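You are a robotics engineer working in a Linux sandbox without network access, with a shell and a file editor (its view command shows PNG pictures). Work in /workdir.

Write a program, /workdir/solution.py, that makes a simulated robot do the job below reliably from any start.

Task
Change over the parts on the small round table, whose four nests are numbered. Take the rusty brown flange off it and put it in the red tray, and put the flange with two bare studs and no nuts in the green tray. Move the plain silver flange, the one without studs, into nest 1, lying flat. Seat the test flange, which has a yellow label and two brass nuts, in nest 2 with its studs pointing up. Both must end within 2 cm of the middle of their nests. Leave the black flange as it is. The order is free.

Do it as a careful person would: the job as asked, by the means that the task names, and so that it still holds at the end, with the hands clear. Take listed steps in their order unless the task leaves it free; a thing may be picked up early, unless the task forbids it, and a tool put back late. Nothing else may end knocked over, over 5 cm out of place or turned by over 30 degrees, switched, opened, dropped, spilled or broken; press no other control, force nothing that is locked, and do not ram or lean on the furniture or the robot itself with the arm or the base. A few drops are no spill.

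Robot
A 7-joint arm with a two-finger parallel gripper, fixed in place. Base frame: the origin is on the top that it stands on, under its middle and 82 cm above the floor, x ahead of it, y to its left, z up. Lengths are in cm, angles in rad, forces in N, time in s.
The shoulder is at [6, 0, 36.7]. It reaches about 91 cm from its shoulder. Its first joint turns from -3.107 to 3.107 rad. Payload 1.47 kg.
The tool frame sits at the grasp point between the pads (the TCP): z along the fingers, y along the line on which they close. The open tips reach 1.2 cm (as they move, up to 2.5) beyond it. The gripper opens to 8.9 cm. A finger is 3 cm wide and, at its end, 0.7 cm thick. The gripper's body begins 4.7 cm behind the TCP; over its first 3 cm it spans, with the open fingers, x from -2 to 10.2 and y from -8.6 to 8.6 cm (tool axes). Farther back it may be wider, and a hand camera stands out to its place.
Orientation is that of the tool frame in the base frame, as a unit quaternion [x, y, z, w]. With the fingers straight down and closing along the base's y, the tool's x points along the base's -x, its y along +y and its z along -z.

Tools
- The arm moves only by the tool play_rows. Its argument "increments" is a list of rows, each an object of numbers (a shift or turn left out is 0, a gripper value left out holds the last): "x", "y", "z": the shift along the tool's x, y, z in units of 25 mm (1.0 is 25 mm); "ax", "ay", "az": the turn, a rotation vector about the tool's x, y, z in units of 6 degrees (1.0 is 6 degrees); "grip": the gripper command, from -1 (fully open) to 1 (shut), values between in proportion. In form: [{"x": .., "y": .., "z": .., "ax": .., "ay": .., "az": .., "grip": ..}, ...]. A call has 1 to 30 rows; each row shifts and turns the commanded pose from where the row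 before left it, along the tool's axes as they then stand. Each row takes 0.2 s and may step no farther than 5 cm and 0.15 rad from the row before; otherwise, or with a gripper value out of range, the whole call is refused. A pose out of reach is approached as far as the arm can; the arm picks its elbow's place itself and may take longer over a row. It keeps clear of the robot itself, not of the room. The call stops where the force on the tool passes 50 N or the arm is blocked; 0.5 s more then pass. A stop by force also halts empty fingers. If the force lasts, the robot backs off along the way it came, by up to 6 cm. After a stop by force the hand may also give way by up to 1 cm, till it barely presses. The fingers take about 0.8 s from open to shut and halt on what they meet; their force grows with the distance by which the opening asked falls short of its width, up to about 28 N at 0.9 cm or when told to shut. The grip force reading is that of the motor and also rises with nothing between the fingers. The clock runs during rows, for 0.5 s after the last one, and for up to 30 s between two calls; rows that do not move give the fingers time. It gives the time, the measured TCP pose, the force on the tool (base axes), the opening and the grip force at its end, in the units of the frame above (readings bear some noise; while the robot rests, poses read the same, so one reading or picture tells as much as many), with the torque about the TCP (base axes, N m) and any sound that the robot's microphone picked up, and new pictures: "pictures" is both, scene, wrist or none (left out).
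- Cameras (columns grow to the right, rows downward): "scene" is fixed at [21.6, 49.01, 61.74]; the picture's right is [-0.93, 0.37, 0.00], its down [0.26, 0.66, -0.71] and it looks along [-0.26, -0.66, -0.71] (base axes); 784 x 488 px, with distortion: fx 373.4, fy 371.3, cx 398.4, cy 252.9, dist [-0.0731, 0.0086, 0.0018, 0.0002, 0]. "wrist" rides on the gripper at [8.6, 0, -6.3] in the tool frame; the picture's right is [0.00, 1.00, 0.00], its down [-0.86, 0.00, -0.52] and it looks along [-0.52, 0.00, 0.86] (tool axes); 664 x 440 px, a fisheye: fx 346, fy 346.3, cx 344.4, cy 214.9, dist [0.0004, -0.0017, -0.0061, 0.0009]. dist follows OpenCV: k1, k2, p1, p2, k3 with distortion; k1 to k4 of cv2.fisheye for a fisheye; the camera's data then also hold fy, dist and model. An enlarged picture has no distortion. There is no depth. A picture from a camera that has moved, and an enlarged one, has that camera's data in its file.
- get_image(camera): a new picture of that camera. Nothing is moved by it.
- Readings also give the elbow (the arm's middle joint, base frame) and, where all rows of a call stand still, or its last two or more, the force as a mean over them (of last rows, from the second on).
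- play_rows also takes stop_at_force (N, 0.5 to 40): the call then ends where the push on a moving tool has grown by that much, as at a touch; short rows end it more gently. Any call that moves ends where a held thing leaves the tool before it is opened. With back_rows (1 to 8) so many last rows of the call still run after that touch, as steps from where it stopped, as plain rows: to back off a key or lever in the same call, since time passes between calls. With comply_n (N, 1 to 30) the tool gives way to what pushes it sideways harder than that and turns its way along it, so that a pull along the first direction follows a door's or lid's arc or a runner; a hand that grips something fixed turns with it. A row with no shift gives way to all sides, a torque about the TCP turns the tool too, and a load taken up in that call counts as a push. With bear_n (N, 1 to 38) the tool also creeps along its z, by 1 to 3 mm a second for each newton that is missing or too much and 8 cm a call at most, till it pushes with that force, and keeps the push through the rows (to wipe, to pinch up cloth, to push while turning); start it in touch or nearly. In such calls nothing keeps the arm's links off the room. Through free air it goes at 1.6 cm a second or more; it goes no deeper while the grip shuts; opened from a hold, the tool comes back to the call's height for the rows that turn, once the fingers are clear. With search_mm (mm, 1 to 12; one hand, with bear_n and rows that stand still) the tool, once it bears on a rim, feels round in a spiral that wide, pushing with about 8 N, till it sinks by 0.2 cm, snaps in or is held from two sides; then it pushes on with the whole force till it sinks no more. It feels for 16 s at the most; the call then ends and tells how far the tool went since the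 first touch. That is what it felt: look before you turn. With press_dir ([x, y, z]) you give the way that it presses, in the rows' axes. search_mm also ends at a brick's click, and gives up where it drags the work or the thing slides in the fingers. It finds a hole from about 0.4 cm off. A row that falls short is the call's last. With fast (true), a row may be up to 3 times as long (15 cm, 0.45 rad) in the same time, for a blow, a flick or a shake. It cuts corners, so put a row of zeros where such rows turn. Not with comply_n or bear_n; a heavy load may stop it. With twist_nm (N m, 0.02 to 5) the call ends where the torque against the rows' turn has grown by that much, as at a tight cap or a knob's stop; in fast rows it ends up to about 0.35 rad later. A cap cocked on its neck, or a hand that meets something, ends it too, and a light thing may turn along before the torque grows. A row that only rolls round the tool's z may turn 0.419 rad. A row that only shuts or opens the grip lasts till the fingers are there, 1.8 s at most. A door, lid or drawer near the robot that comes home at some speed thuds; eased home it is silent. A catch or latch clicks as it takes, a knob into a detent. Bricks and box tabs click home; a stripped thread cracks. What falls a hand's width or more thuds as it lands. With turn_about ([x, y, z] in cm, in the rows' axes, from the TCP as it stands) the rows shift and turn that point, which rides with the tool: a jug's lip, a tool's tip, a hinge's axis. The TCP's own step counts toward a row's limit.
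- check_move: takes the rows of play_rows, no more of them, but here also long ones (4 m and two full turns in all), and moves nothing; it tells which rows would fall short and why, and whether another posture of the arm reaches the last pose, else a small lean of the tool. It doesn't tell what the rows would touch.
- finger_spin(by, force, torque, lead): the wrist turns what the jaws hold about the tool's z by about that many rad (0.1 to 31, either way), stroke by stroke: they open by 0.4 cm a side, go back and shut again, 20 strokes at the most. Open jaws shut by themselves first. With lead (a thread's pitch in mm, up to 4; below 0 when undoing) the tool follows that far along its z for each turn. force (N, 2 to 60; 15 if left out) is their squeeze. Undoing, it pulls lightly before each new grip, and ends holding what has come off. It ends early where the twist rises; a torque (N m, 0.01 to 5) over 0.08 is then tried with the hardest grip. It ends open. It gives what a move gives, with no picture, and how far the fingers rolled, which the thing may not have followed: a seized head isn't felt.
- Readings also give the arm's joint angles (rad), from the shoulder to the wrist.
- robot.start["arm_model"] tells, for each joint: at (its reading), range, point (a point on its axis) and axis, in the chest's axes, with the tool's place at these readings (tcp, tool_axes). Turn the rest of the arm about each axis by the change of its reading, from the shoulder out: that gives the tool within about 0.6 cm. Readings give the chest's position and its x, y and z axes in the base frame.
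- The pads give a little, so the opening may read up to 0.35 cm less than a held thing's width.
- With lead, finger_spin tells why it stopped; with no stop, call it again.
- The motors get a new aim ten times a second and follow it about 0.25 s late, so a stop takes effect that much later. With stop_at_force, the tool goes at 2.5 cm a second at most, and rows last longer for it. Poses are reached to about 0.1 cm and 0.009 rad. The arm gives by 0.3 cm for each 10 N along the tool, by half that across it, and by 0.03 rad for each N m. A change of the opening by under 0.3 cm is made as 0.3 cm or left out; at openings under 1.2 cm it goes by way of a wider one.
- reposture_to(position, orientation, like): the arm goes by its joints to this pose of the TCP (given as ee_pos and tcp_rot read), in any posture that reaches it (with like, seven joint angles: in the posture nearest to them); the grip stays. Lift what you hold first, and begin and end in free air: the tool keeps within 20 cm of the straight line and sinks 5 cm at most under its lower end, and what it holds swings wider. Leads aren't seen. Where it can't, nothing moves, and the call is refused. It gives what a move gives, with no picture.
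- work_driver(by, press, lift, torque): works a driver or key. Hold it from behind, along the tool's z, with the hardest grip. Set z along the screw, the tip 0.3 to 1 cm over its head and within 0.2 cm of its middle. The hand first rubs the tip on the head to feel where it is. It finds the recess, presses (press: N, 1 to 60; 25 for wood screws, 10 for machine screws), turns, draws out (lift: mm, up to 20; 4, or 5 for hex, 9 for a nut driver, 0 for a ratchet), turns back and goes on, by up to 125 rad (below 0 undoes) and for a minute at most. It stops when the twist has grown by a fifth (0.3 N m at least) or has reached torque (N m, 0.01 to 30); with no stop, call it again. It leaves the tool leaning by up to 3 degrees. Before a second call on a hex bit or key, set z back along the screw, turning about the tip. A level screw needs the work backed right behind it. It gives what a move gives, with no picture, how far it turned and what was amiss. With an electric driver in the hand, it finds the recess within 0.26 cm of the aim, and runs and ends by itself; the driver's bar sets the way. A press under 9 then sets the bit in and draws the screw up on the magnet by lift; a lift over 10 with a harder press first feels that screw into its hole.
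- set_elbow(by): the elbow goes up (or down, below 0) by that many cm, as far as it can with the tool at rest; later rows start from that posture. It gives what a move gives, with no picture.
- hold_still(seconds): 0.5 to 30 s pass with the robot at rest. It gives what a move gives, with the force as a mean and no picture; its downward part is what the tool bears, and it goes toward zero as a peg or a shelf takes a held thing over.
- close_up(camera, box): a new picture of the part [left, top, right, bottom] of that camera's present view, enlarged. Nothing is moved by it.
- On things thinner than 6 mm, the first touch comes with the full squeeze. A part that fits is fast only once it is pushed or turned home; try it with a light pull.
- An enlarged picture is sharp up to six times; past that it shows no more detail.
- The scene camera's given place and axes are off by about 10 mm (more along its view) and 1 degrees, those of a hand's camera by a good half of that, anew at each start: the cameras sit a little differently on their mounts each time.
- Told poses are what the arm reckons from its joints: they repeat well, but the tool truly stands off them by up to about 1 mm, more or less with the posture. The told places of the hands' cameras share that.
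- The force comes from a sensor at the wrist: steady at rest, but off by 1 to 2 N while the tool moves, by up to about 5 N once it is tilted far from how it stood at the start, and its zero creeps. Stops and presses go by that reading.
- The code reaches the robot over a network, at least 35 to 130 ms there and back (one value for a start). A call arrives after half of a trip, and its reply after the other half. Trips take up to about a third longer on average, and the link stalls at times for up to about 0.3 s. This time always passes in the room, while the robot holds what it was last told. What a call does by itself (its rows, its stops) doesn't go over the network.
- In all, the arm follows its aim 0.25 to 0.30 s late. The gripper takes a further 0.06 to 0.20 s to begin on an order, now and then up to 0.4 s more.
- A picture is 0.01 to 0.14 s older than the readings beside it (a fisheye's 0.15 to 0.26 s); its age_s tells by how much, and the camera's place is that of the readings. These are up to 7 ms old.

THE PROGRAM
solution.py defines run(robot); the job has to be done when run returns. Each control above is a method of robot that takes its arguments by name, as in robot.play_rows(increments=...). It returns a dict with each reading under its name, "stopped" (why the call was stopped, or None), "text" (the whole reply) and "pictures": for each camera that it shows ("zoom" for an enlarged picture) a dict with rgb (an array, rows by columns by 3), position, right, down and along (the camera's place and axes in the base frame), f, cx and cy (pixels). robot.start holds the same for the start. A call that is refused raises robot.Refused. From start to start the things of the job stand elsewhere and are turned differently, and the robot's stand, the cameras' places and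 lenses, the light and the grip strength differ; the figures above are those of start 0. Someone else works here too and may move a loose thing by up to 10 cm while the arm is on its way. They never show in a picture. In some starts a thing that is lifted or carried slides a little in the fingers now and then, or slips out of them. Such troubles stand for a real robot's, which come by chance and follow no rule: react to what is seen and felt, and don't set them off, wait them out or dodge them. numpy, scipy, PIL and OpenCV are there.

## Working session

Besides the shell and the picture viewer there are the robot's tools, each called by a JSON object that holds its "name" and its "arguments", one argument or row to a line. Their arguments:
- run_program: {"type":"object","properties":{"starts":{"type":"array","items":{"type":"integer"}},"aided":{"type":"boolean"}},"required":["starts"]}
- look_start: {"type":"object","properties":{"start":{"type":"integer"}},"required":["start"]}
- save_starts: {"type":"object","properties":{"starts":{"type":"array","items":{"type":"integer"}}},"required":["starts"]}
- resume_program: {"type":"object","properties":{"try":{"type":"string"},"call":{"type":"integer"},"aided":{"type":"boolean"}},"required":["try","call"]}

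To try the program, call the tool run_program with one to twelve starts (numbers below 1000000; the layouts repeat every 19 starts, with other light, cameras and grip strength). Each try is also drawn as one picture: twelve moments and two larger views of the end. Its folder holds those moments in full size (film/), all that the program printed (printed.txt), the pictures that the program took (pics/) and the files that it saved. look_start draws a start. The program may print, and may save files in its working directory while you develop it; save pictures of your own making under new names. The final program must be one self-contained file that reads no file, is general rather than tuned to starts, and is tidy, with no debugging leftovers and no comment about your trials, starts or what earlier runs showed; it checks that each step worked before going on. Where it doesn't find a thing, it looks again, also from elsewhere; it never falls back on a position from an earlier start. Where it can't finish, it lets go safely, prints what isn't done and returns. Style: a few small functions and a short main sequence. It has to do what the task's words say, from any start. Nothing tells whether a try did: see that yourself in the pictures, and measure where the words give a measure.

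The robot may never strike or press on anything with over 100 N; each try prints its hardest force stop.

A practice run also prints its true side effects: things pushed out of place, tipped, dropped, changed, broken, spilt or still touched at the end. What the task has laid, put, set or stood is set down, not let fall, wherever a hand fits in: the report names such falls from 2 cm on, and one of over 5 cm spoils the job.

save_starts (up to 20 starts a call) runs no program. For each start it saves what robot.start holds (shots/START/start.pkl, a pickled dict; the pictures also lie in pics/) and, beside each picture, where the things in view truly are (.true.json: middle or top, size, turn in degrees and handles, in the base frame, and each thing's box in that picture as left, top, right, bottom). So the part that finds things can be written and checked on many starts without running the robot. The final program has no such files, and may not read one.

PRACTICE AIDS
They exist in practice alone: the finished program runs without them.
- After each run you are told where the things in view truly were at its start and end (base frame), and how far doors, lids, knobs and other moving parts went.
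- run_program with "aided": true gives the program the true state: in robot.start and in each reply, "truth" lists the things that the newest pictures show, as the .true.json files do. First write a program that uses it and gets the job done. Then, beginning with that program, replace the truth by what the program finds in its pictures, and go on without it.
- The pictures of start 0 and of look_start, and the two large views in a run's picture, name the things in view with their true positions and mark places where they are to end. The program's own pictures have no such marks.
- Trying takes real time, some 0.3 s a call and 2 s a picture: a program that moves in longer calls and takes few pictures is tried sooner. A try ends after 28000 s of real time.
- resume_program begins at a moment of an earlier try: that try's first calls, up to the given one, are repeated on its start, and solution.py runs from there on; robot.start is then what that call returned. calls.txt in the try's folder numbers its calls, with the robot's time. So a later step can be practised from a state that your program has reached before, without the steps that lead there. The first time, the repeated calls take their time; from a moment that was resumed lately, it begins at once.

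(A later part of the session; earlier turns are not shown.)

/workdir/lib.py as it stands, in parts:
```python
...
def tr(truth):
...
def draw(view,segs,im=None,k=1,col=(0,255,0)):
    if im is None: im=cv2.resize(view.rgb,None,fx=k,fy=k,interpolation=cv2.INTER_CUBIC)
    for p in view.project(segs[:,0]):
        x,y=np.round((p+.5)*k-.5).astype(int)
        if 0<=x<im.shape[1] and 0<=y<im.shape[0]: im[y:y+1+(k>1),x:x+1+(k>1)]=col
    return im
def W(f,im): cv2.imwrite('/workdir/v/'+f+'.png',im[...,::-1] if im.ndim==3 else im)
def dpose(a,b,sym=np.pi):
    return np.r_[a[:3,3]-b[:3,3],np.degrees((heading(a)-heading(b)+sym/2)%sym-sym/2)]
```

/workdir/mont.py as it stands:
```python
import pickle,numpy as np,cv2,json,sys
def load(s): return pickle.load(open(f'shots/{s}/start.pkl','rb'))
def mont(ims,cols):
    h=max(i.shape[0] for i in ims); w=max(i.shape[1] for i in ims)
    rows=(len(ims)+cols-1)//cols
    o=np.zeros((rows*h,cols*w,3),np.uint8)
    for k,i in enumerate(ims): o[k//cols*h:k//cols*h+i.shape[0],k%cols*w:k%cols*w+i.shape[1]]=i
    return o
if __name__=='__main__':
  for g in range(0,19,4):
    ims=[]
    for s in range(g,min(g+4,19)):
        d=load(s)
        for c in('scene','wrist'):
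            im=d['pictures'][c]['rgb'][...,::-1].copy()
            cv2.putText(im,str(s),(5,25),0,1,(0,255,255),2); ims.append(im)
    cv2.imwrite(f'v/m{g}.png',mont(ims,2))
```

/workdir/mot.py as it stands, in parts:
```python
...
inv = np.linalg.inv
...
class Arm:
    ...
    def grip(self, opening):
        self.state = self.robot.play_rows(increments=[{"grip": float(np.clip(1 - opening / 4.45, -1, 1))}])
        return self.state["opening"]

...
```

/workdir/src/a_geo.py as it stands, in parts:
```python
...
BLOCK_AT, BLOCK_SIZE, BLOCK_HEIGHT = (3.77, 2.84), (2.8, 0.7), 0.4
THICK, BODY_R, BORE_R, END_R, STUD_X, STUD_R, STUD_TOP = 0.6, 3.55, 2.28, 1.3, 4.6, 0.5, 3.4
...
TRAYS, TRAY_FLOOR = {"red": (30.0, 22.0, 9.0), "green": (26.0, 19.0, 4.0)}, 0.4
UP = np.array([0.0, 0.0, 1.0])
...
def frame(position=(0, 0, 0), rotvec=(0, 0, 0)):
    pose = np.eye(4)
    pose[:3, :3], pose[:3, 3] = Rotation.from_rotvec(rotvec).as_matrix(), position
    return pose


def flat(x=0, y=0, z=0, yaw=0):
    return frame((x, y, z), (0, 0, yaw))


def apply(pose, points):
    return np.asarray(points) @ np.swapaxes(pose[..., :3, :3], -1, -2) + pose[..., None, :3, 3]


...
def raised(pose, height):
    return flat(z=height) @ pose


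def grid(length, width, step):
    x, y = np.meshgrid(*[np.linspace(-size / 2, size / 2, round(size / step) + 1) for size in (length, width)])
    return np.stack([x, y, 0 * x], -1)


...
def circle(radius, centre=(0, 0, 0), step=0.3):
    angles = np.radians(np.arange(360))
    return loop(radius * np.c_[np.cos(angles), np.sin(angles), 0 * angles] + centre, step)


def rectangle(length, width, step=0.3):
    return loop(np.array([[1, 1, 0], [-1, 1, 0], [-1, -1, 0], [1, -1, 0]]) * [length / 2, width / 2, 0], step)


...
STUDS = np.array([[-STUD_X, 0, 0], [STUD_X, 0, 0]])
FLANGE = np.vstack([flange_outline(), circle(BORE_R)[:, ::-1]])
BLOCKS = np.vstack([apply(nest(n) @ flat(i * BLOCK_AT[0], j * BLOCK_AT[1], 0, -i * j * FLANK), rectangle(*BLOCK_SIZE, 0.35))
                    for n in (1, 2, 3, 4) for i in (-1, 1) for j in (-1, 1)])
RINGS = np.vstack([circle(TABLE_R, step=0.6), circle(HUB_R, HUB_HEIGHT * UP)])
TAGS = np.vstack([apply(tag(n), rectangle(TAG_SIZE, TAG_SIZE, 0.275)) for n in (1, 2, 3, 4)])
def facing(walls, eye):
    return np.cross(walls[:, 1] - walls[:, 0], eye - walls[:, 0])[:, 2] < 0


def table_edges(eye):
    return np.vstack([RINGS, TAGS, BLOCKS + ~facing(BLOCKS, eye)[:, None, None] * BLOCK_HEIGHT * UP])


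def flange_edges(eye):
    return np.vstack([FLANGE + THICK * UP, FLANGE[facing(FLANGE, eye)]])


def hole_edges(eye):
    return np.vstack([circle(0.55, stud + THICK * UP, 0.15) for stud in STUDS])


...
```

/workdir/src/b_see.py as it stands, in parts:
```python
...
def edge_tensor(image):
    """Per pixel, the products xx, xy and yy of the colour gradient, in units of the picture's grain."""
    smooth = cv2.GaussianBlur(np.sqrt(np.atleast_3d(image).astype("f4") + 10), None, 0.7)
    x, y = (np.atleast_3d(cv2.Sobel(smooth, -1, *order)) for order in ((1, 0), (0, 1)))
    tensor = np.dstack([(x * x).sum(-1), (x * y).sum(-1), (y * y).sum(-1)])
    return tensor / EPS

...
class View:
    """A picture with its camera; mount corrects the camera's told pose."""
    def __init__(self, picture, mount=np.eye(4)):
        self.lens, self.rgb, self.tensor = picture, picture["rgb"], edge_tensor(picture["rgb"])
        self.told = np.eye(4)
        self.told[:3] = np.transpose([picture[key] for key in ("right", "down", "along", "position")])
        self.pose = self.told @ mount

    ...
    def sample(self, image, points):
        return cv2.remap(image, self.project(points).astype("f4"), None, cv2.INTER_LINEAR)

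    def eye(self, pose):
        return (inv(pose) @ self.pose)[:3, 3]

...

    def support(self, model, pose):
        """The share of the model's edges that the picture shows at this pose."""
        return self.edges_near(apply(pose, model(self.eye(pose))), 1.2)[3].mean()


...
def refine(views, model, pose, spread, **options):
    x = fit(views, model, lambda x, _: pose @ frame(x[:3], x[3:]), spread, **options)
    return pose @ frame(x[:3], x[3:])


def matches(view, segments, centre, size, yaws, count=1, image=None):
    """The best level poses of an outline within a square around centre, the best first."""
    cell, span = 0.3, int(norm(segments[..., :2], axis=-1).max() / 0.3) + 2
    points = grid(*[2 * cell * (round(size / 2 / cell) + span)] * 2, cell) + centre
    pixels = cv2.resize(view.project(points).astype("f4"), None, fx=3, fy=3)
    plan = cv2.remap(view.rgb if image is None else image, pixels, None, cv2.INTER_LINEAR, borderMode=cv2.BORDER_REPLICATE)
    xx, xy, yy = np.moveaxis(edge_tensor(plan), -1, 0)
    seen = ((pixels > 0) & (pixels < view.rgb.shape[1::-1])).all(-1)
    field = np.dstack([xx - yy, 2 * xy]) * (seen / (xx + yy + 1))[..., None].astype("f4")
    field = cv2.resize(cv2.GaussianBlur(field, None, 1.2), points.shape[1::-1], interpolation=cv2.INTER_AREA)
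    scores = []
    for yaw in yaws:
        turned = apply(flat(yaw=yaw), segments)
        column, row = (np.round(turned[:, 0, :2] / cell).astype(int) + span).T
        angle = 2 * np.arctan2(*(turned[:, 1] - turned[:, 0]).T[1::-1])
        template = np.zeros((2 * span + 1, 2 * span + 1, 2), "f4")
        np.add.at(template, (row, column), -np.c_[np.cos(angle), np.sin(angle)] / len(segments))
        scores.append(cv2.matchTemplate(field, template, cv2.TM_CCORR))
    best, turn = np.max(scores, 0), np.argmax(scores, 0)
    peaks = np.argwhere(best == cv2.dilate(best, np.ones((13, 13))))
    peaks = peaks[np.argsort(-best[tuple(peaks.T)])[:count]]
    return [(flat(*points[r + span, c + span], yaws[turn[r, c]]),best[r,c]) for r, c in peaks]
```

View /workdir/v/a.png

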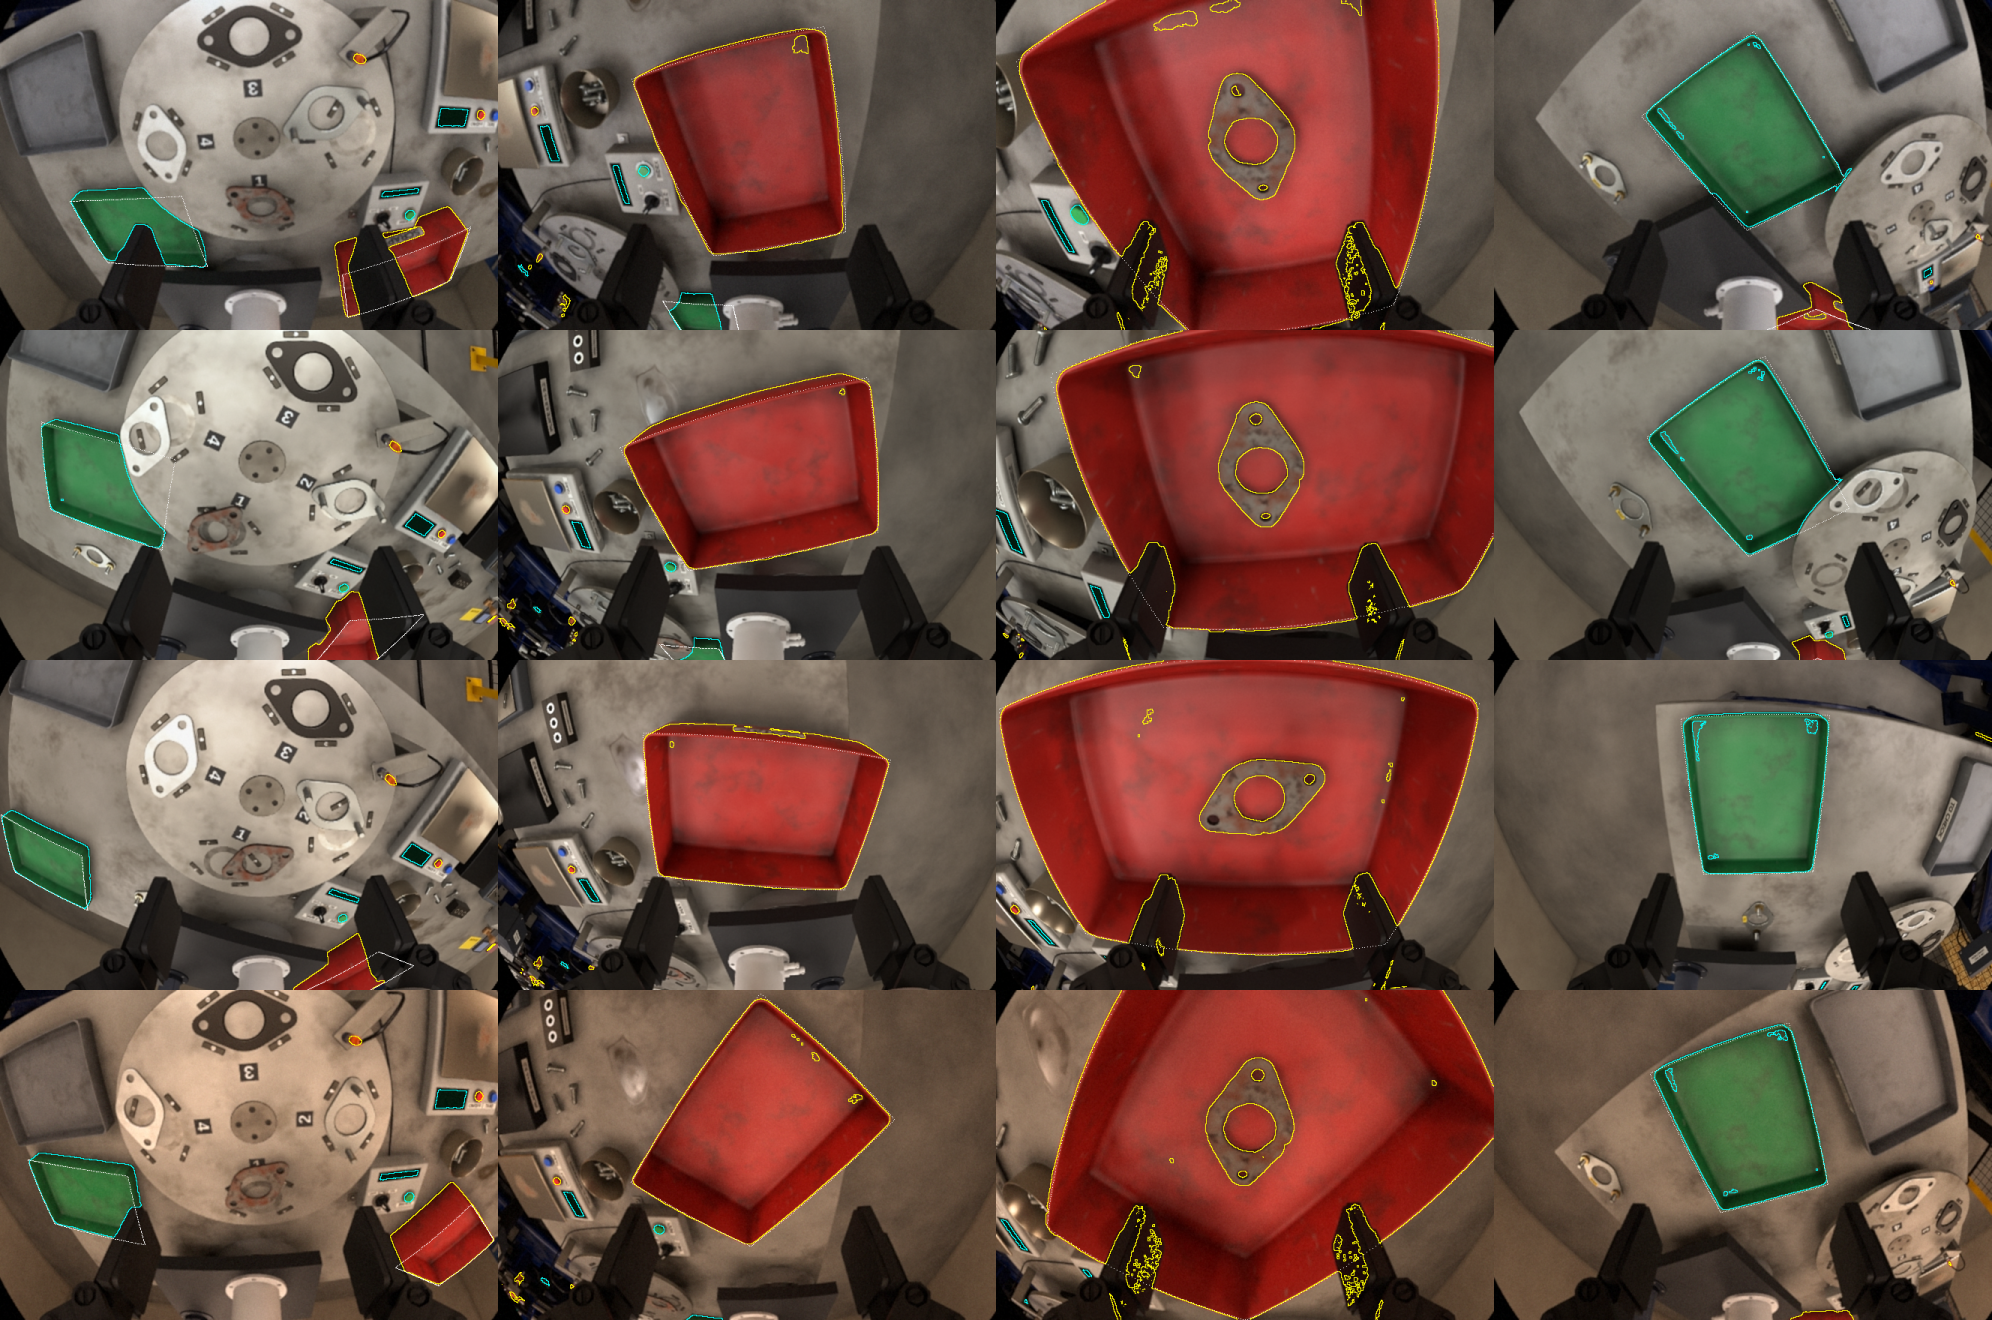

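```bash
cd /workdir && python - <<'EOF'
import re
s=open('src/a_geo.py').read()
s=s.replace('''    return np.vstack([circle(0.55, stud + THICK * UP, 0.15) for stud in STUDS])
''','''    """The far rims of the bolt holes, which studs would hide."""
    return HOLES[~facing(HOLES, eye)]
''').replace('''BLOCKS = np''','''HOLES = np.vstack([circle(0.55, stud + THICK * UP, 0.15) for stud in STUDS])
BLOCKS = np''').replace('''def table_edges(eye):
    return np.vstack([RINGS, TAGS, BLOCKS + ~facing(BLOCKS, eye)[:, None, None] * BLOCK_HEIGHT * UP])
''','''def silhouette(walls, height, eye):
    return walls + ~facing(walls, eye)[:, None, None] * height * UP


def table_edges(eye):
    return np.vstack([RINGS, TAGS, silhouette(BLOCKS, BLOCK_HEIGHT, eye)])
''')
open('src/a_geo.py','w').write(s)
s=open('src/b_see.py').read()
s=s.replace("self.lens, self.rgb, self.tensor = picture, picture[\"rgb\"], edge_tensor(picture[\"rgb\"])","self.lens, self.mount, self.rgb, self.tensor = picture, mount, picture[\"rgb\"], edge_tensor(picture[\"rgb\"])")
s=s.replace("def support(self, model, pose):","def support(self, model, pose, reach=1.2):").replace("model(self.eye(pose))), 1.2)","model(self.eye(pose))), reach)")
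s=s.replace(", count=1, image=None",", count=1").replace("view.rgb if image is None else image","view.rgb")
open('src/b_see.py','w').write(s)
EOF
cat > src/d_things.py <<'EOF'


def tray_in(view, colour, white, near, size):
    """The pose of the tray of this colour, and the share of its outline that shows; None where there is none."""
    length, width, height = TRAYS[colour]
    r, g, b = np.moveaxis((cv2.GaussianBlur(view.rgb, None, 1) + 6.0) / white, -1, 0)
    mask = r > 1.6 * np.maximum(g, b) if colour == "red" else g > 1.25 * np.maximum(r, b)
    view = View({**view.lens, "rgb": cv2.GaussianBlur(255 * mask.astype("u1"), None, 1.5)}, view.mount)
    bench = grid(size, size, 1) + [*near[:2], height / 2]
    cover = cv2.blur(view.sample(view.rgb, bench) / 255, (21, 21), borderType=cv2.BORDER_CONSTANT)
    if cover.max() < 0.2:
        return None, 0
    centre, walls = bench.reshape(-1, 3)[cover.argmax()], rectangle(length - 0.3, width - 0.3, 0.5)

    def outline(eye):
        return silhouette(walls, height, eye)

    def score(pose):
        return view.support(outline, pose, 2.5) * view.sample(view.rgb, apply(pose, grid(length, width, 1))).mean() / 255

    starts = matches(view, walls, [*centre[:2], height], 20, np.radians(np.arange(0, 180, 4)), 5)
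    best = max((refine([view], outline, raised(pose, -height), [2, 2, 0.01, 1e-3, 1e-3, 0.1], reaches=(8, 6, 4, 3, 2))
                for pose, _ in starts), key=score)
    return best, score(best)


def kind_of(view, pose, white):
    points = np.vstack([circle(2.9, step=0.1), *[circle(0.9, stud, 0.1) for stud in STUDS]])[None, :, 0] + THICK * UP
    r, g, b = np.log((view.sample(cv2.GaussianBlur(view.rgb, None, 0.8), apply(pose, points))[0] + 8.0) / (white + 8)).T
    studs = view.support(stud_edges, pose, 2) - 0.5 * view.support(hole_edges, pose)
    view.dbg=np.array([np.mean((g - b > 0.25) & (g - b > r - g)),np.percentile(r - g, 75),studs,np.median(g)])
    if np.mean((g - b > 0.25) & (g - b > r - g)) > 0.04:
        return "test"
    if np.percentile(r - g, 75) > 0.115:
        return "rusty"
    if studs > 0.08:
        return "bare"
    return "black" if np.median(g) < -0.4 else "plain"


def held_flange(view, tool, hold):
    """The pose of the flange between the fingers, which may have slid or swung round the line of the grip."""
    pads = tool @ frame((0, 0, TIP - THICK / 2))
    best, score = None, 0
    for swing, turn in itertools.product((0, 0.2, -0.2, 0.45, -0.45, 0.8, -0.8, 1.3, -1.3), (0, 0.2, -0.2)):
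        start = pads @ frame(rotvec=(0, swing, 0)) @ inv(pads) @ tool @ hold @ flat(yaw=turn)
        pose = refine([view], flange_edges, start, [0.7, 0.3, 0.3, 0.05, 0.15, 0.15], reaches=(12, 8, 6, 4, 3, 2, 1.5, 1.5))
        if view.support(flange_edges, pose, 2) > score:
            best, score = pose, view.support(flange_edges, pose, 2)
        if score > 0.5:
            break
    return best, score
TIP=1.88
EOF
cat > t7.py <<'EOF'
from lib import *
ims=[]
for s in (0,3,7,10):
    log=pickle.load(open(f'runs/006_start{s}/log.pkl','rb'));m=np.load(f'runs/006_start{s}/mount.npy')
    tab=tr(log[0]['truth'])['table'];v=View(log[1]['pic'],m)
    white=np.median(v.sample(v.rgb,apply(tab,grid(26,26,.5))),(0,1));TT={}
    for i,l in enumerate(log):
        T=tr(l['truth']);TT.update(T);tg=l['tag'].split()
        if tg[0]=='tray' or l['tag'] in('done rusty','done bare') or i in(0,1):
            v=View(l['pic'],m)
            for c in (TRAYS if tg[0]=='table' else ['red'] if tg[1] in('red','rusty') else ['green']):
                t=time.time();p,sc=tray_in(v,c,white,(20,0),140)
                print(s,i,l['tag'],c,None if p is None else dpose(p,TT[c]),round(sc,2),round(time.time()-t,1))
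    for i,l in enumerate(log):
        T=tr(l['truth']);tg=l['tag'].split()
        if tg[0]=='low': hold=inv(raised(l['pose'],-1))@T[tg[1]]
        if tg[0] in('held','lost'):
            v=View(l['pic'],m);t=time.time();p,sc=held_flange(v,l['pose'],hold);k=tg[1]
            print(s,i,l['tag'],dpose(p,T[k]) if k in T else None,'tilt',round(np.degrees(np.arccos(p[2,2]))),T.get('tilt '+k),round(sc,2),round(time.time()-t,1))
            if sc<.55 or (s,i)==(3,8): ims.append(draw(v,apply(p,flange_edges(v.eye(p)))))
W('a',mont(ims,3))
EOF
python t7.py
```

```text
0 0 table red [ 1.5   5.66 -0.   80.6 ] 0.04 0.1
0 0 table green [ 0.09  0.42 -0.   -0.49] 0.44 0.1
0 1 table red [-0.67  0.15  0.   -0.87] 0.33 0.1
0 1 table green [-0.05  0.39 -0.   -1.16] 0.39 0.1
0 3 tray red red [ 0.14 -0.02  0.   -0.88] 0.64 0.1
0 10 done rusty red [-1.59  6.48  0.   -0.95] 0.2 0.1
0 11 tray green green [ 0.16  0.08  0.   -0.25] 0.77 0.1
0 18 done bare green [ 0.17  0.04  0.01 -0.27] 0.45 0.1
0 7 held rusty [ 0.04 -0.18  0.1   0.11] tilt 5 6 0.6 0.0
0 8 held rusty [ 0.07  0.14  0.1  -0.34] tilt 3 4 0.65 0.0
0 9 held rusty [ 0.08  0.12  0.1  -0.58] tilt 4 4 0.57 0.0
0 15 held bare [ 0.06  0.09  0.15 -1.19] tilt 3 3 0.68 0.0
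0 16 held bare [ 0.1  -0.2   0.06 -0.42] tilt 1 2 0.73 0.0
0 17 held bare [ 0.06 -0.29  0.07 -0.13] tilt 1 2 0.67 0.0
0 22 held plain [-0.05 -0.1   0.07 -1.3 ] tilt 1 0 0.69 0.0
0 23 held plain [-0.01  0.12  0.08 -0.24] tilt 0 0 0.66 0.0
0 24 held plain [  0.28  -0.16   1.69 -16.16] tilt 44 4 0.23 0.1
0 29 held test [ 0.17 -0.31  0.1  -0.01] tilt 0 0 0.6 0.0
0 30 held test [-0.12 -0.06  0.05 -0.86] tilt 1 0 0.7 0.0
0 31 held test [-0.1  -0.04  0.05  0.59] tilt 1 0 0.57 0.0
3 0 table red None 0 0.0
3 0 table green [-0.35  0.25 -0.    0.5 ] 0.36 0.1
3 1 table red [-6.32  3.97 -0.   34.39] 0.18 0.1
3 1 table green [-0.35  0.31 -0.    0.53] 0.45 0.1
3 3 tray red red [-0.26  0.05  0.   -0.32] 0.72 0.1
3 10 done rusty red [-0.14  0.3   0.    2.05] 0.26 0.1
3 11 tray green green [-0.23  0.18  0.    0.22] 0.64 0.1
3 18 done bare green [-0.17  0.16  0.01  0.53] 0.42 0.1
3 7 held rusty [-0.23  0.07  0.03 -0.69] tilt 3 4 0.66 0.0
3 8 held rusty [-0.2   0.12 -0.   -0.09] tilt 3 4 0.68 0.0
3 9 held rusty [-0.16  0.11 -0.06 -0.32] tilt 3 4 0.64 0.0
3 15 held bare [-0.11  0.1  -0.   -0.51] tilt 3 4 0.67 0.0
3 16 held bare [-0.2  -0.09  0.01 -0.49] tilt 2 3 0.77 0.0
3 17 held bare [-0.22 -0.08 -0.01  0.14] tilt 2 3 0.69 0.0
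3 22 held plain [-0.21  0.04  0.11 -0.2 ] tilt 1 1 0.64 0.0
3 23 held plain [-0.07 -0.07  0.1  -0.11] tilt 1 1 0.74 0.0
3 24 held plain [-0.09 -0.05 -0.03 -0.23] tilt 1 1 0.78 0.0
3 29 held test [-0.11 -0.14  0.08  0.95] tilt 1 0 0.68 0.0
3 30 held test [-0.24 -0.    0.07  0.01] tilt 1 0 0.72 0.0
3 31 held test [-0.22 -0.    0.11  0.32] tilt 1 0 0.67 0.0
7 0 table red None 0 0.0
7 0 table green [-0.38  0.35  0.   -0.4 ] 0.8 0.1
7 1 table red [ -5.32   8.13   0.   -26.07] 0.09 0.1
7 1 table green [-0.43  0.32  0.   -0.48] 0.86 0.1
7 3 tray red red [0.01 0.08 0.   0.2 ] 0.68 0.1
7 15 done rusty red [-0.31 -0.24  0.01  0.39] 0.4 0.1
7 16 tray green green [-0.01 -0.06  0.   -0.37] 0.82 0.1
7 23 done bare green [ 0.01 -0.26  0.   -0.49] 0.31 0.1
7 7 held rusty [-0.13 -0.08  0.05  0.1 ] tilt 1 0 0.69 0.0
7 8 lost rusty [ 5.98  1.52 16.64 28.44] tilt 49 0 0.15 0.1
7 12 held rusty [-0.07 -0.04  0.04 -0.46] tilt 1 0 0.72 0.0
7 13 held rusty [ 0.04  0.01  0.01 -0.79] tilt 1 0 0.75 0.0
7 14 held rusty [-0.   -0.07  0.03 -0.26] tilt 1 1 0.69 0.0
7 20 held bare [ 0.06 -0.27 -0.03  1.54] tilt 3 4 0.7 0.0
7 21 held bare [ 0.03 -0.27  0.09  0.26] tilt 2 2 0.76 0.0
7 22 held bare [ 0.03 -0.25 -0.01  0.6 ] tilt 2 2 0.62 0.0
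7 27 held plain [ 0.33 -0.01  3.57 -1.22] tilt 9 0 0.28 0.1
7 28 held plain [-12.72 -13.03   8.04 -73.51] tilt 45 0 0.14 0.1
7 29 held plain [-13.07 -12.69   0.99 -86.12] tilt 9 0 0.22 0.1
7 34 held test [ 0.04 -0.17  0.02 -0.29] tilt 4 5 0.62 0.0
7 35 held test [  1.21  -0.32   1.55 -10.11] tilt 74 78 0.46 0.1
7 36 held test [ 1.09 -0.32  1.41 -3.24] tilt 72 75 0.47 0.1
10 0 table red None 0 0.0
10 0 table green [0.01 0.43 0.   0.16] 0.84 0.1
10 1 table red [ 0.07 -0.47  0.   -0.69] 0.74 0.1
10 1 table green [-0.03  0.35  0.    0.05] 0.65 0.1
10 3 tray red red [ 0.12 -0.21  0.    0.  ] 0.68 0.1
10 10 done rusty red [ 0.18  5.87 -0.   89.59] 0.31 0.1
10 11 tray green green [ 0.22  0.08  0.   -0.16] 0.82 0.1
10 18 done bare green [ 0.26  0.13  0.01 -0.28] 0.51 0.1
10 7 held rusty [ 0.15 -0.01  0.03 -0.13] tilt 1 1 0.57 0.0
10 8 held rusty [ 0.1  -0.    0.09  0.53] tilt 1 1 0.67 0.0
10 9 held rusty [0.1  0.11 0.06 0.6 ] tilt 0 1 0.56 0.0
10 15 held bare [-0.04 -0.04  0.06  0.63] tilt 1 1 0.66 0.0
10 16 held bare [ 0.09 -0.13 -0.   -0.14] tilt 1 0 0.76 0.0
10 17 held bare [ 0.2  -0.16 -0.05  0.66] tilt 1 0 0.68 0.0
10 22 held plain [ 0.04  0.03  0.06 -0.38] tilt 1 0 0.7 0.0
10 23 held plain [ 0.13 -0.04 -0.03  1.29] tilt 1 1 0.67 0.0
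10 24 held plain [ 0.13 -0.08  0.07  0.48] tilt 1 0 0.7 0.0
10 29 held test [ 0.2  -0.08  0.07  0.19] tilt 1 1 0.64 0.0
10 30 held test [ 0.04 -0.01  0.03  0.13] tilt 0 1 0.71 0.0
10 31 held test [ 0.04 -0.04  0.08  0.82] tilt 1 0 0.61 0.0
```

View /workdir/v/a.png

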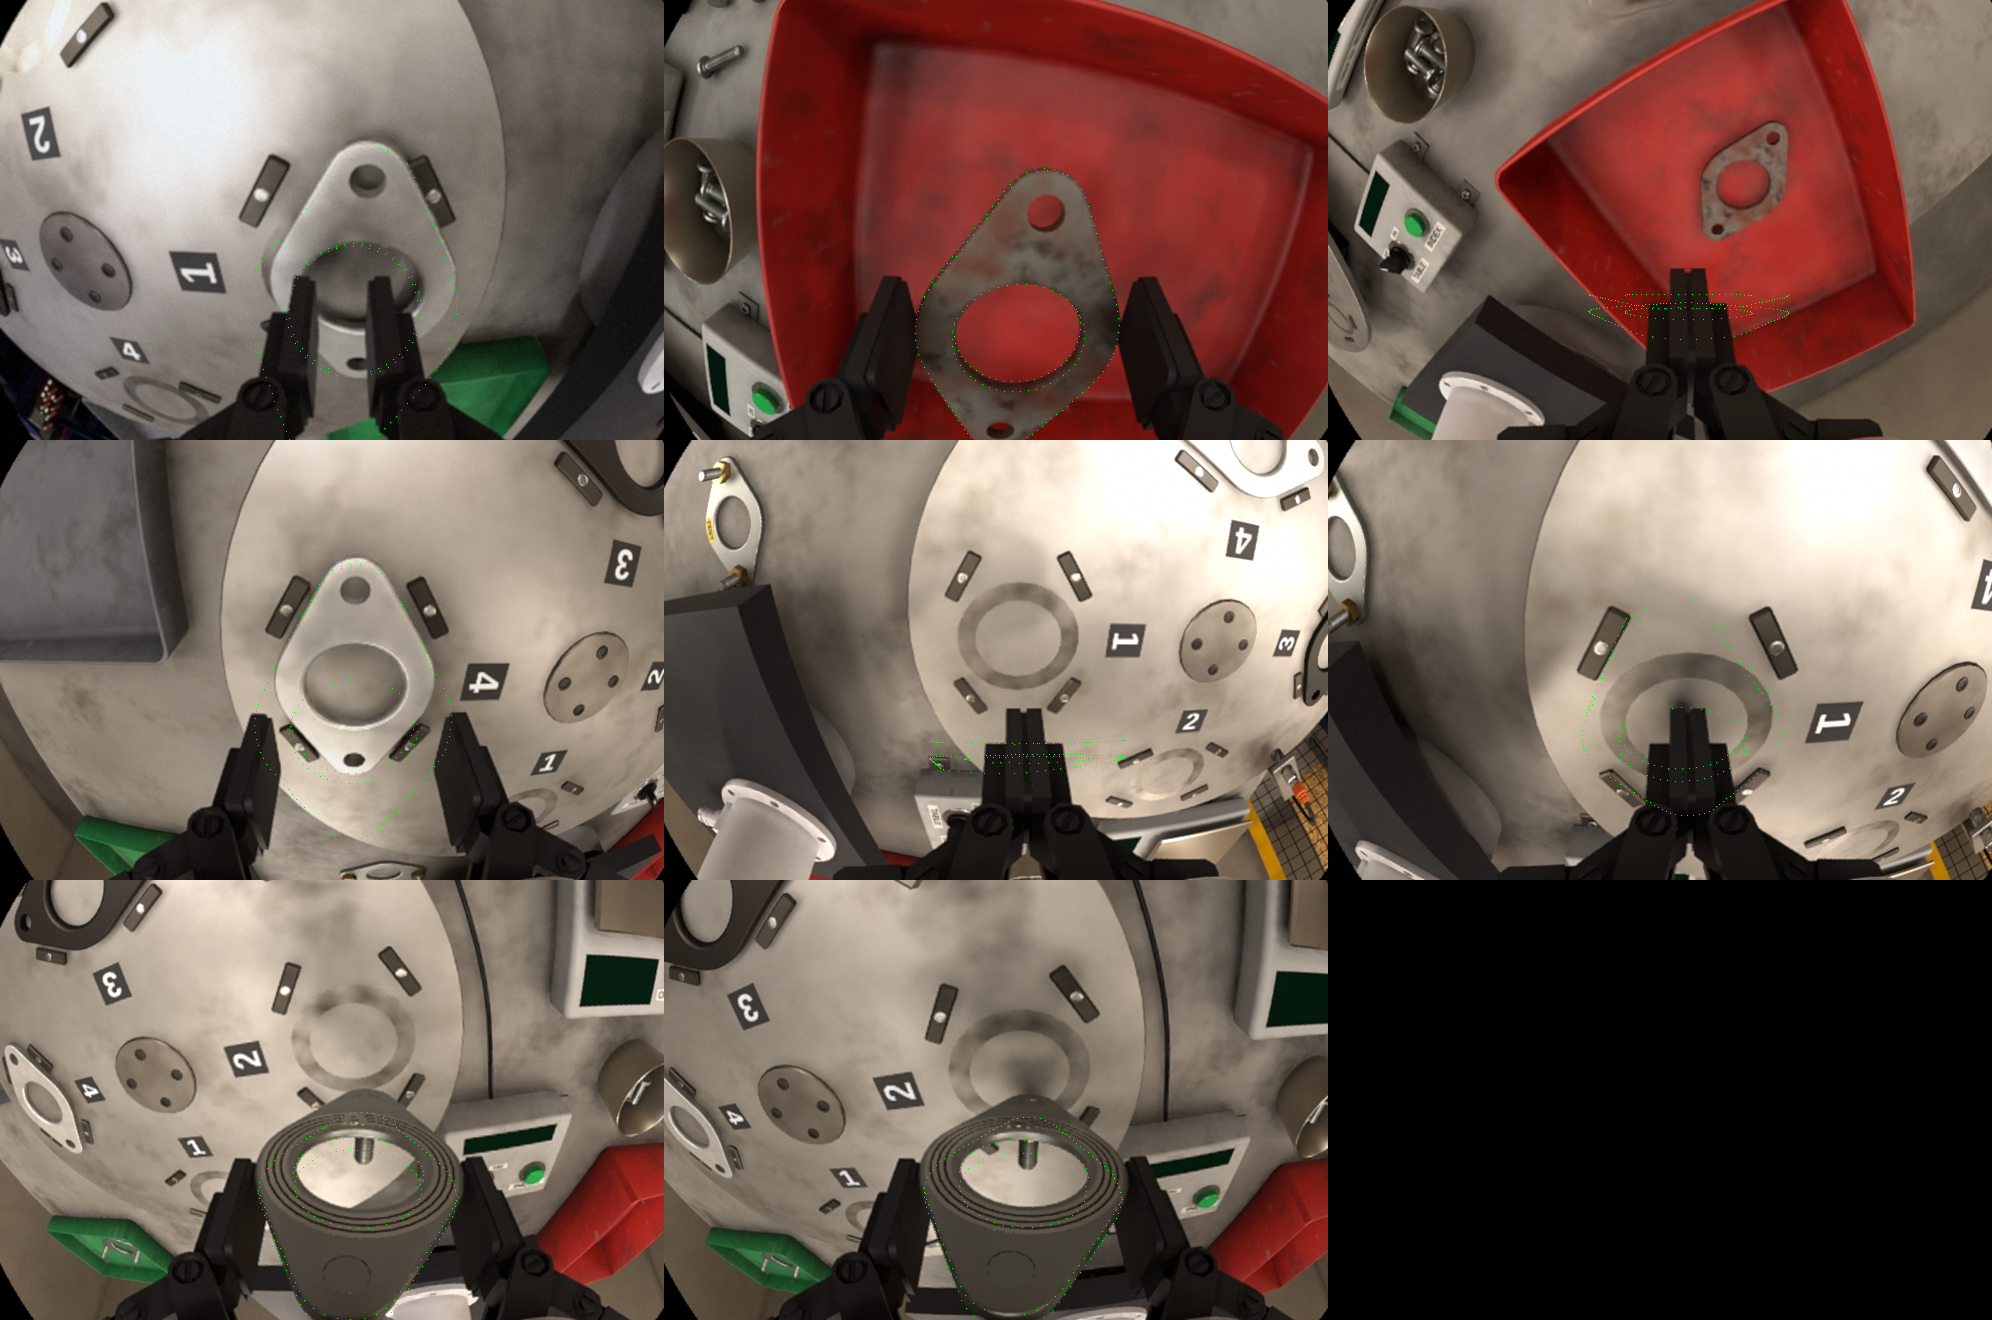

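```bash
cd /workdir && ls runs/006_start7 runs/006_start7/film | head -40; tail -32 runs/006_start7/calls.txt | cut -c1-220; tail -12 runs/006_start7/printed.txt | cut -c1-250; python -c "
from lib import *
log=pickle.load(open('runs/006_start7/log.pkl','rb'))
W('a',mont([l['pic']['rgb'] for l in log[31:39]],3))"
```

```text
runs/006_start7:
calls.txt
film
film.png
log.pkl
mount.npy
pics
printed.txt
solution.py

runs/006_start7/film:
00_0s.png
01_12s.png
02_35s.png
03_48s.png
04_65s.png
05_77s.png
06_96s.png
07_110s.png
08_138s.png
09_158s.png
10_186s.png
11_196s.png
79 149.8 s get_image
80 153.9 s play_rows
81 153.9 s get_image
82 157.8 s play_rows
83 157.8 s get_image
84 159.8 s play_rows
85 161.4 s play_rows
86 163.2 s play_rows
87 166.0 s play_rows
88 166.1 s get_image
89 169.1 s play_rows
90 169.2 s get_image
91 170.0 s play_rows
92 172.4 s play_rows
93 172.5 s get_image
94 175.5 s play_rows
95 175.6 s get_image
96 177.4 s play_rows
97 179.2 s play_rows
98 181.0 s play_rows
99 181.1 s get_image
100 185.9 s play_rows
101 185.9 s get_image
102 188.1 s play_rows
103 188.2 s get_image
104 189.3 s play_rows
105 190.3 s play_rows
106 191.7 s play_rows
107 193.7 s play_rows
108 193.8 s get_image
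109 196.4 s play_rows
110 196.5 s get_image
  done [41.6 30.4  6.8] [28.7 17.5  6.8] [0]
test grasp cost 2.01 [ 5.2 25.   2.1] side -11 tilt -8 d 171
  err [ 0.01 -0.    0.02] [1.264, 0.38, 0.164, 2.813, -0.552, 0.117, 0.562]
  shut 7.25 [0.0, 0.3, 0.5] [ 0.   -0.    0.03]
  lifted [ 0.74 -0.02  2.09] yaw 171 tilt 5 open 7.25 F [0.2, -0.2, -3.5] ff 27.4
  place cost 1.01 [41.   4.8  9.5] side -17
  carried [-0.2  -0.    3.44] yaw 152 tilt 78 open 7.17 F [0.1, 0.1, -2.4] ff 26.0
   ! stopped in row 3: the force on the tool changed by as much as was asked; the commanded pose now lies on the row's line, as far along as the tool got [] [41.02, 4.82, 14.58] [0.042, 0.063, 0.079, 2.546, 0.049, 0.668, 0.237]
  low [-0.16  0.01  3.34] yaw 157 tilt 75 open 7.17 F [0.1, 0.1, -2.7] ff 26.1
   ! stopped in row 3: the force on the tool changed by as much as was asked; the commanded pose now lies on the row's line, as far along as the tool got [] [41.05, 4.82, 14.53] [0.042, 0.065, 0.079, 2.545, 0.052, 0.667, 0.234]
  set [0.06 0.04 5.06]
  done [46.5  4.2  7.2] [41.5  4.7  7.4] [0]
```

View /workdir/v/a.png

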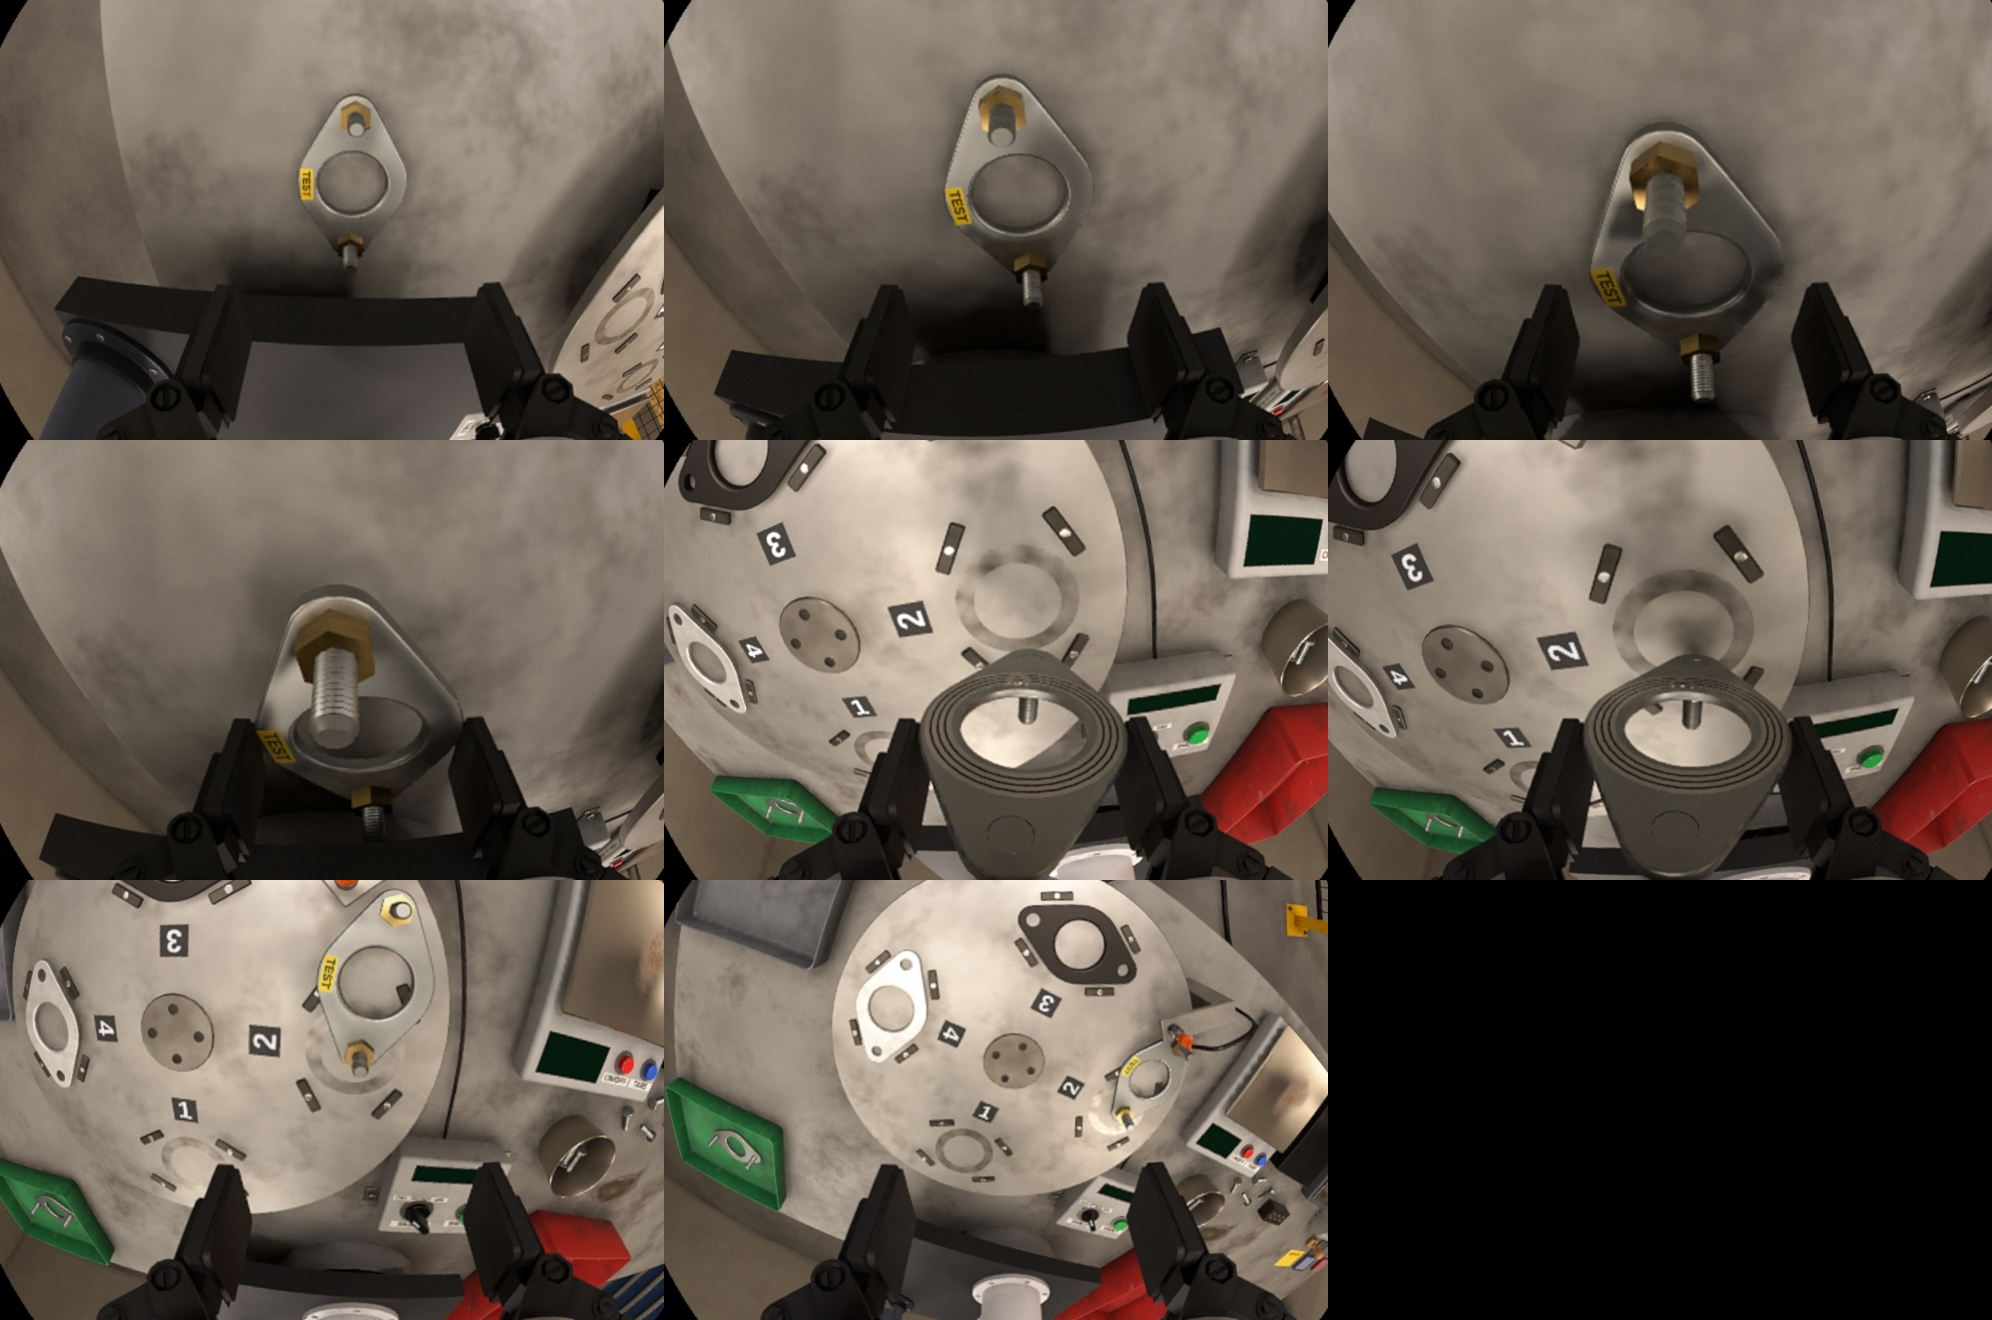

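```bash
cd /workdir && cat > t8.py <<'EOF'
from lib import *
allt={}
for s in range(38):
    for f in glob.glob(f'shots/{s}/**/*.true.json',recursive=True):
        j=json.load(open(f));j=j if isinstance(j,list) else j['things']
        for t in j: allt.setdefault(s%19,{}).setdefault(t['name']+('' if 'size' in t and 'centre' in t else ' *'),t)
pickle.dump(allt,open('allt.pkl','wb'))
names=sorted({n for a in allt.values() for n in a})
for n in names:
    P=[];Q=[]
    for s,a in allt.items():
        if n in a:
            tab=tr(list(a.values()))['table'];c=a[n].get('centre') or a[n]['top']
            P.append(apply(inv(tab),[c])[0]);Q.append(np.hypot(c[0]-6,c[1]));sz=a[n].get('size')
    P=np.array(P);print(n,len(P),sz,'tab frame',P.min(0),P.max(0),'r',np.round([min(Q),max(Q)]))
EOF
python t8.py; cat plot.py; ls v
```

```text
bare studded flange 19 [11.8, 7.1, 3.4] tab frame [-4.2  8.7  1.7] [ 4.2 15.8  2.1] r [31. 64.]
blackened flange 19 [11.8, 7.1, 0.6] tab frame [-12.8  -3.7   0.3] [-10.4   0.    0.3] r [47. 83.]
brass nut 4 [2.0, 1.7, 0.8] tab frame [ 33.3 -36.5  -5.8] [ 42.5 -12.6  -5.8] r [30. 38.]
counting scale 10 [19.0, 22.5, 3.6] tab frame [-9.2 37.5 -5. ] [-9.2 37.5 -5. ] r [49. 63.]
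gauge plunger * 2 None tab frame [-8.8 58.9 13.9] [-8.77 59.   13.9 ] r [46. 50.]
green tray 11 [26.0, 19.0, 4.0] tab frame [ 14.1 -40.3  -4.8] [ 31.4 -18.8  -4.8] r [28. 61.]
green tray * 19 [24.4, 17.4] tab frame [ 14.1 -40.3  -6.5] [ 38.1 -13.8  -6.5] r [26. 88.]
grey tray 10 [26.0, 19.0, 4.0] tab frame [ -8.5 -36.5  -4.8] [ -8.5 -36.5  -4.8] r [56. 70.]
red scrap tray 3 [30.0, 22.0, 9.0] tab frame [35.22 14.8  -2.3 ] [38.6 31.6 -2.3] r [27. 36.]
red scrap tray * 16 [28.4, 20.4] tab frame [34.4 14.8 -6.5] [41.  52.9 -6.5] r [27. 50.]
round table index button * 15 None tab frame [18.39 28.35 -2.3 ] [18.4 28.4 -2.3] r [20. 40.]
round table nest one * 19 [12.8, 8.0] tab frame [12.8 -0.   0. ] [12.8  0.   0. ] r [23. 68.]
round table nest two * 19 [12.8, 8.0] tab frame [ 0.  12.8  0. ] [ 0.  12.8  0. ] r [36. 64.]
round table power switch * 15 None tab frame [18.39 22.27 -1.6 ] [18.4 22.3 -1.6] r [18. 46.]
rusty flange 19 [11.8, 7.1, 0.6] tab frame [ 8.8 -4.   0.3] [13.1  4.3  0.7] r [23. 68.]
scale pan * 11 None tab frame [-12.7  37.5  -1.9] [-12.7  37.5  -1.9] r [52. 66.]
scale power button * 12 None tab frame [-2.12 39.67 -2.7 ] [-2.1 39.7 -2.7] r [44. 60.]
scale tare button * 7 None tab frame [-2.1  44.26 -2.7 ] [-2.05 44.3  -2.7 ] r [44. 64.]
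small round table * 17 None tab frame [ 0.   0.  -0.6] [ 0.   0.  -0.6] r [36. 59.]
steel cup 5 [9.2, 9.0, 5.0] tab frame [10.5  40.45 -4.3 ] [10.54 40.5  -4.3 ] r [31. 54.]
stud 8 [1.8, 1.7, 3.7] tab frame [10.4 40.  -4.8] [11.6 41.4 -4.7] r [31. 54.]
studded test flange 19 [11.8, 7.1, 3.4] tab frame [ 33.3  -44.41  -5.1 ] [47.6 -8.  -5.1] r [ 26. 108.]
zinc-plated flange 19 [11.8, 7.1, 0.6] tab frame [ -3.3 -15.1   0.3] [  3.8 -10.4   0.3] r [35. 81.]
import json
from mont import mont
def scene_of(M,s):
    S=M.Scene()
    for k in (s,s+19):
      for c in('scene','wrist'): M.absorb(S,json.load(open(f'shots/{k}/pics/000_{c}.true.json'))['things'])
    if 'red' not in S.trays: S.trays['red']=M.flat(4,-38,0,1.5)
    return S
a.png
b.png
m0.png
m12.png
m16.png
m4.png
m8.png
```

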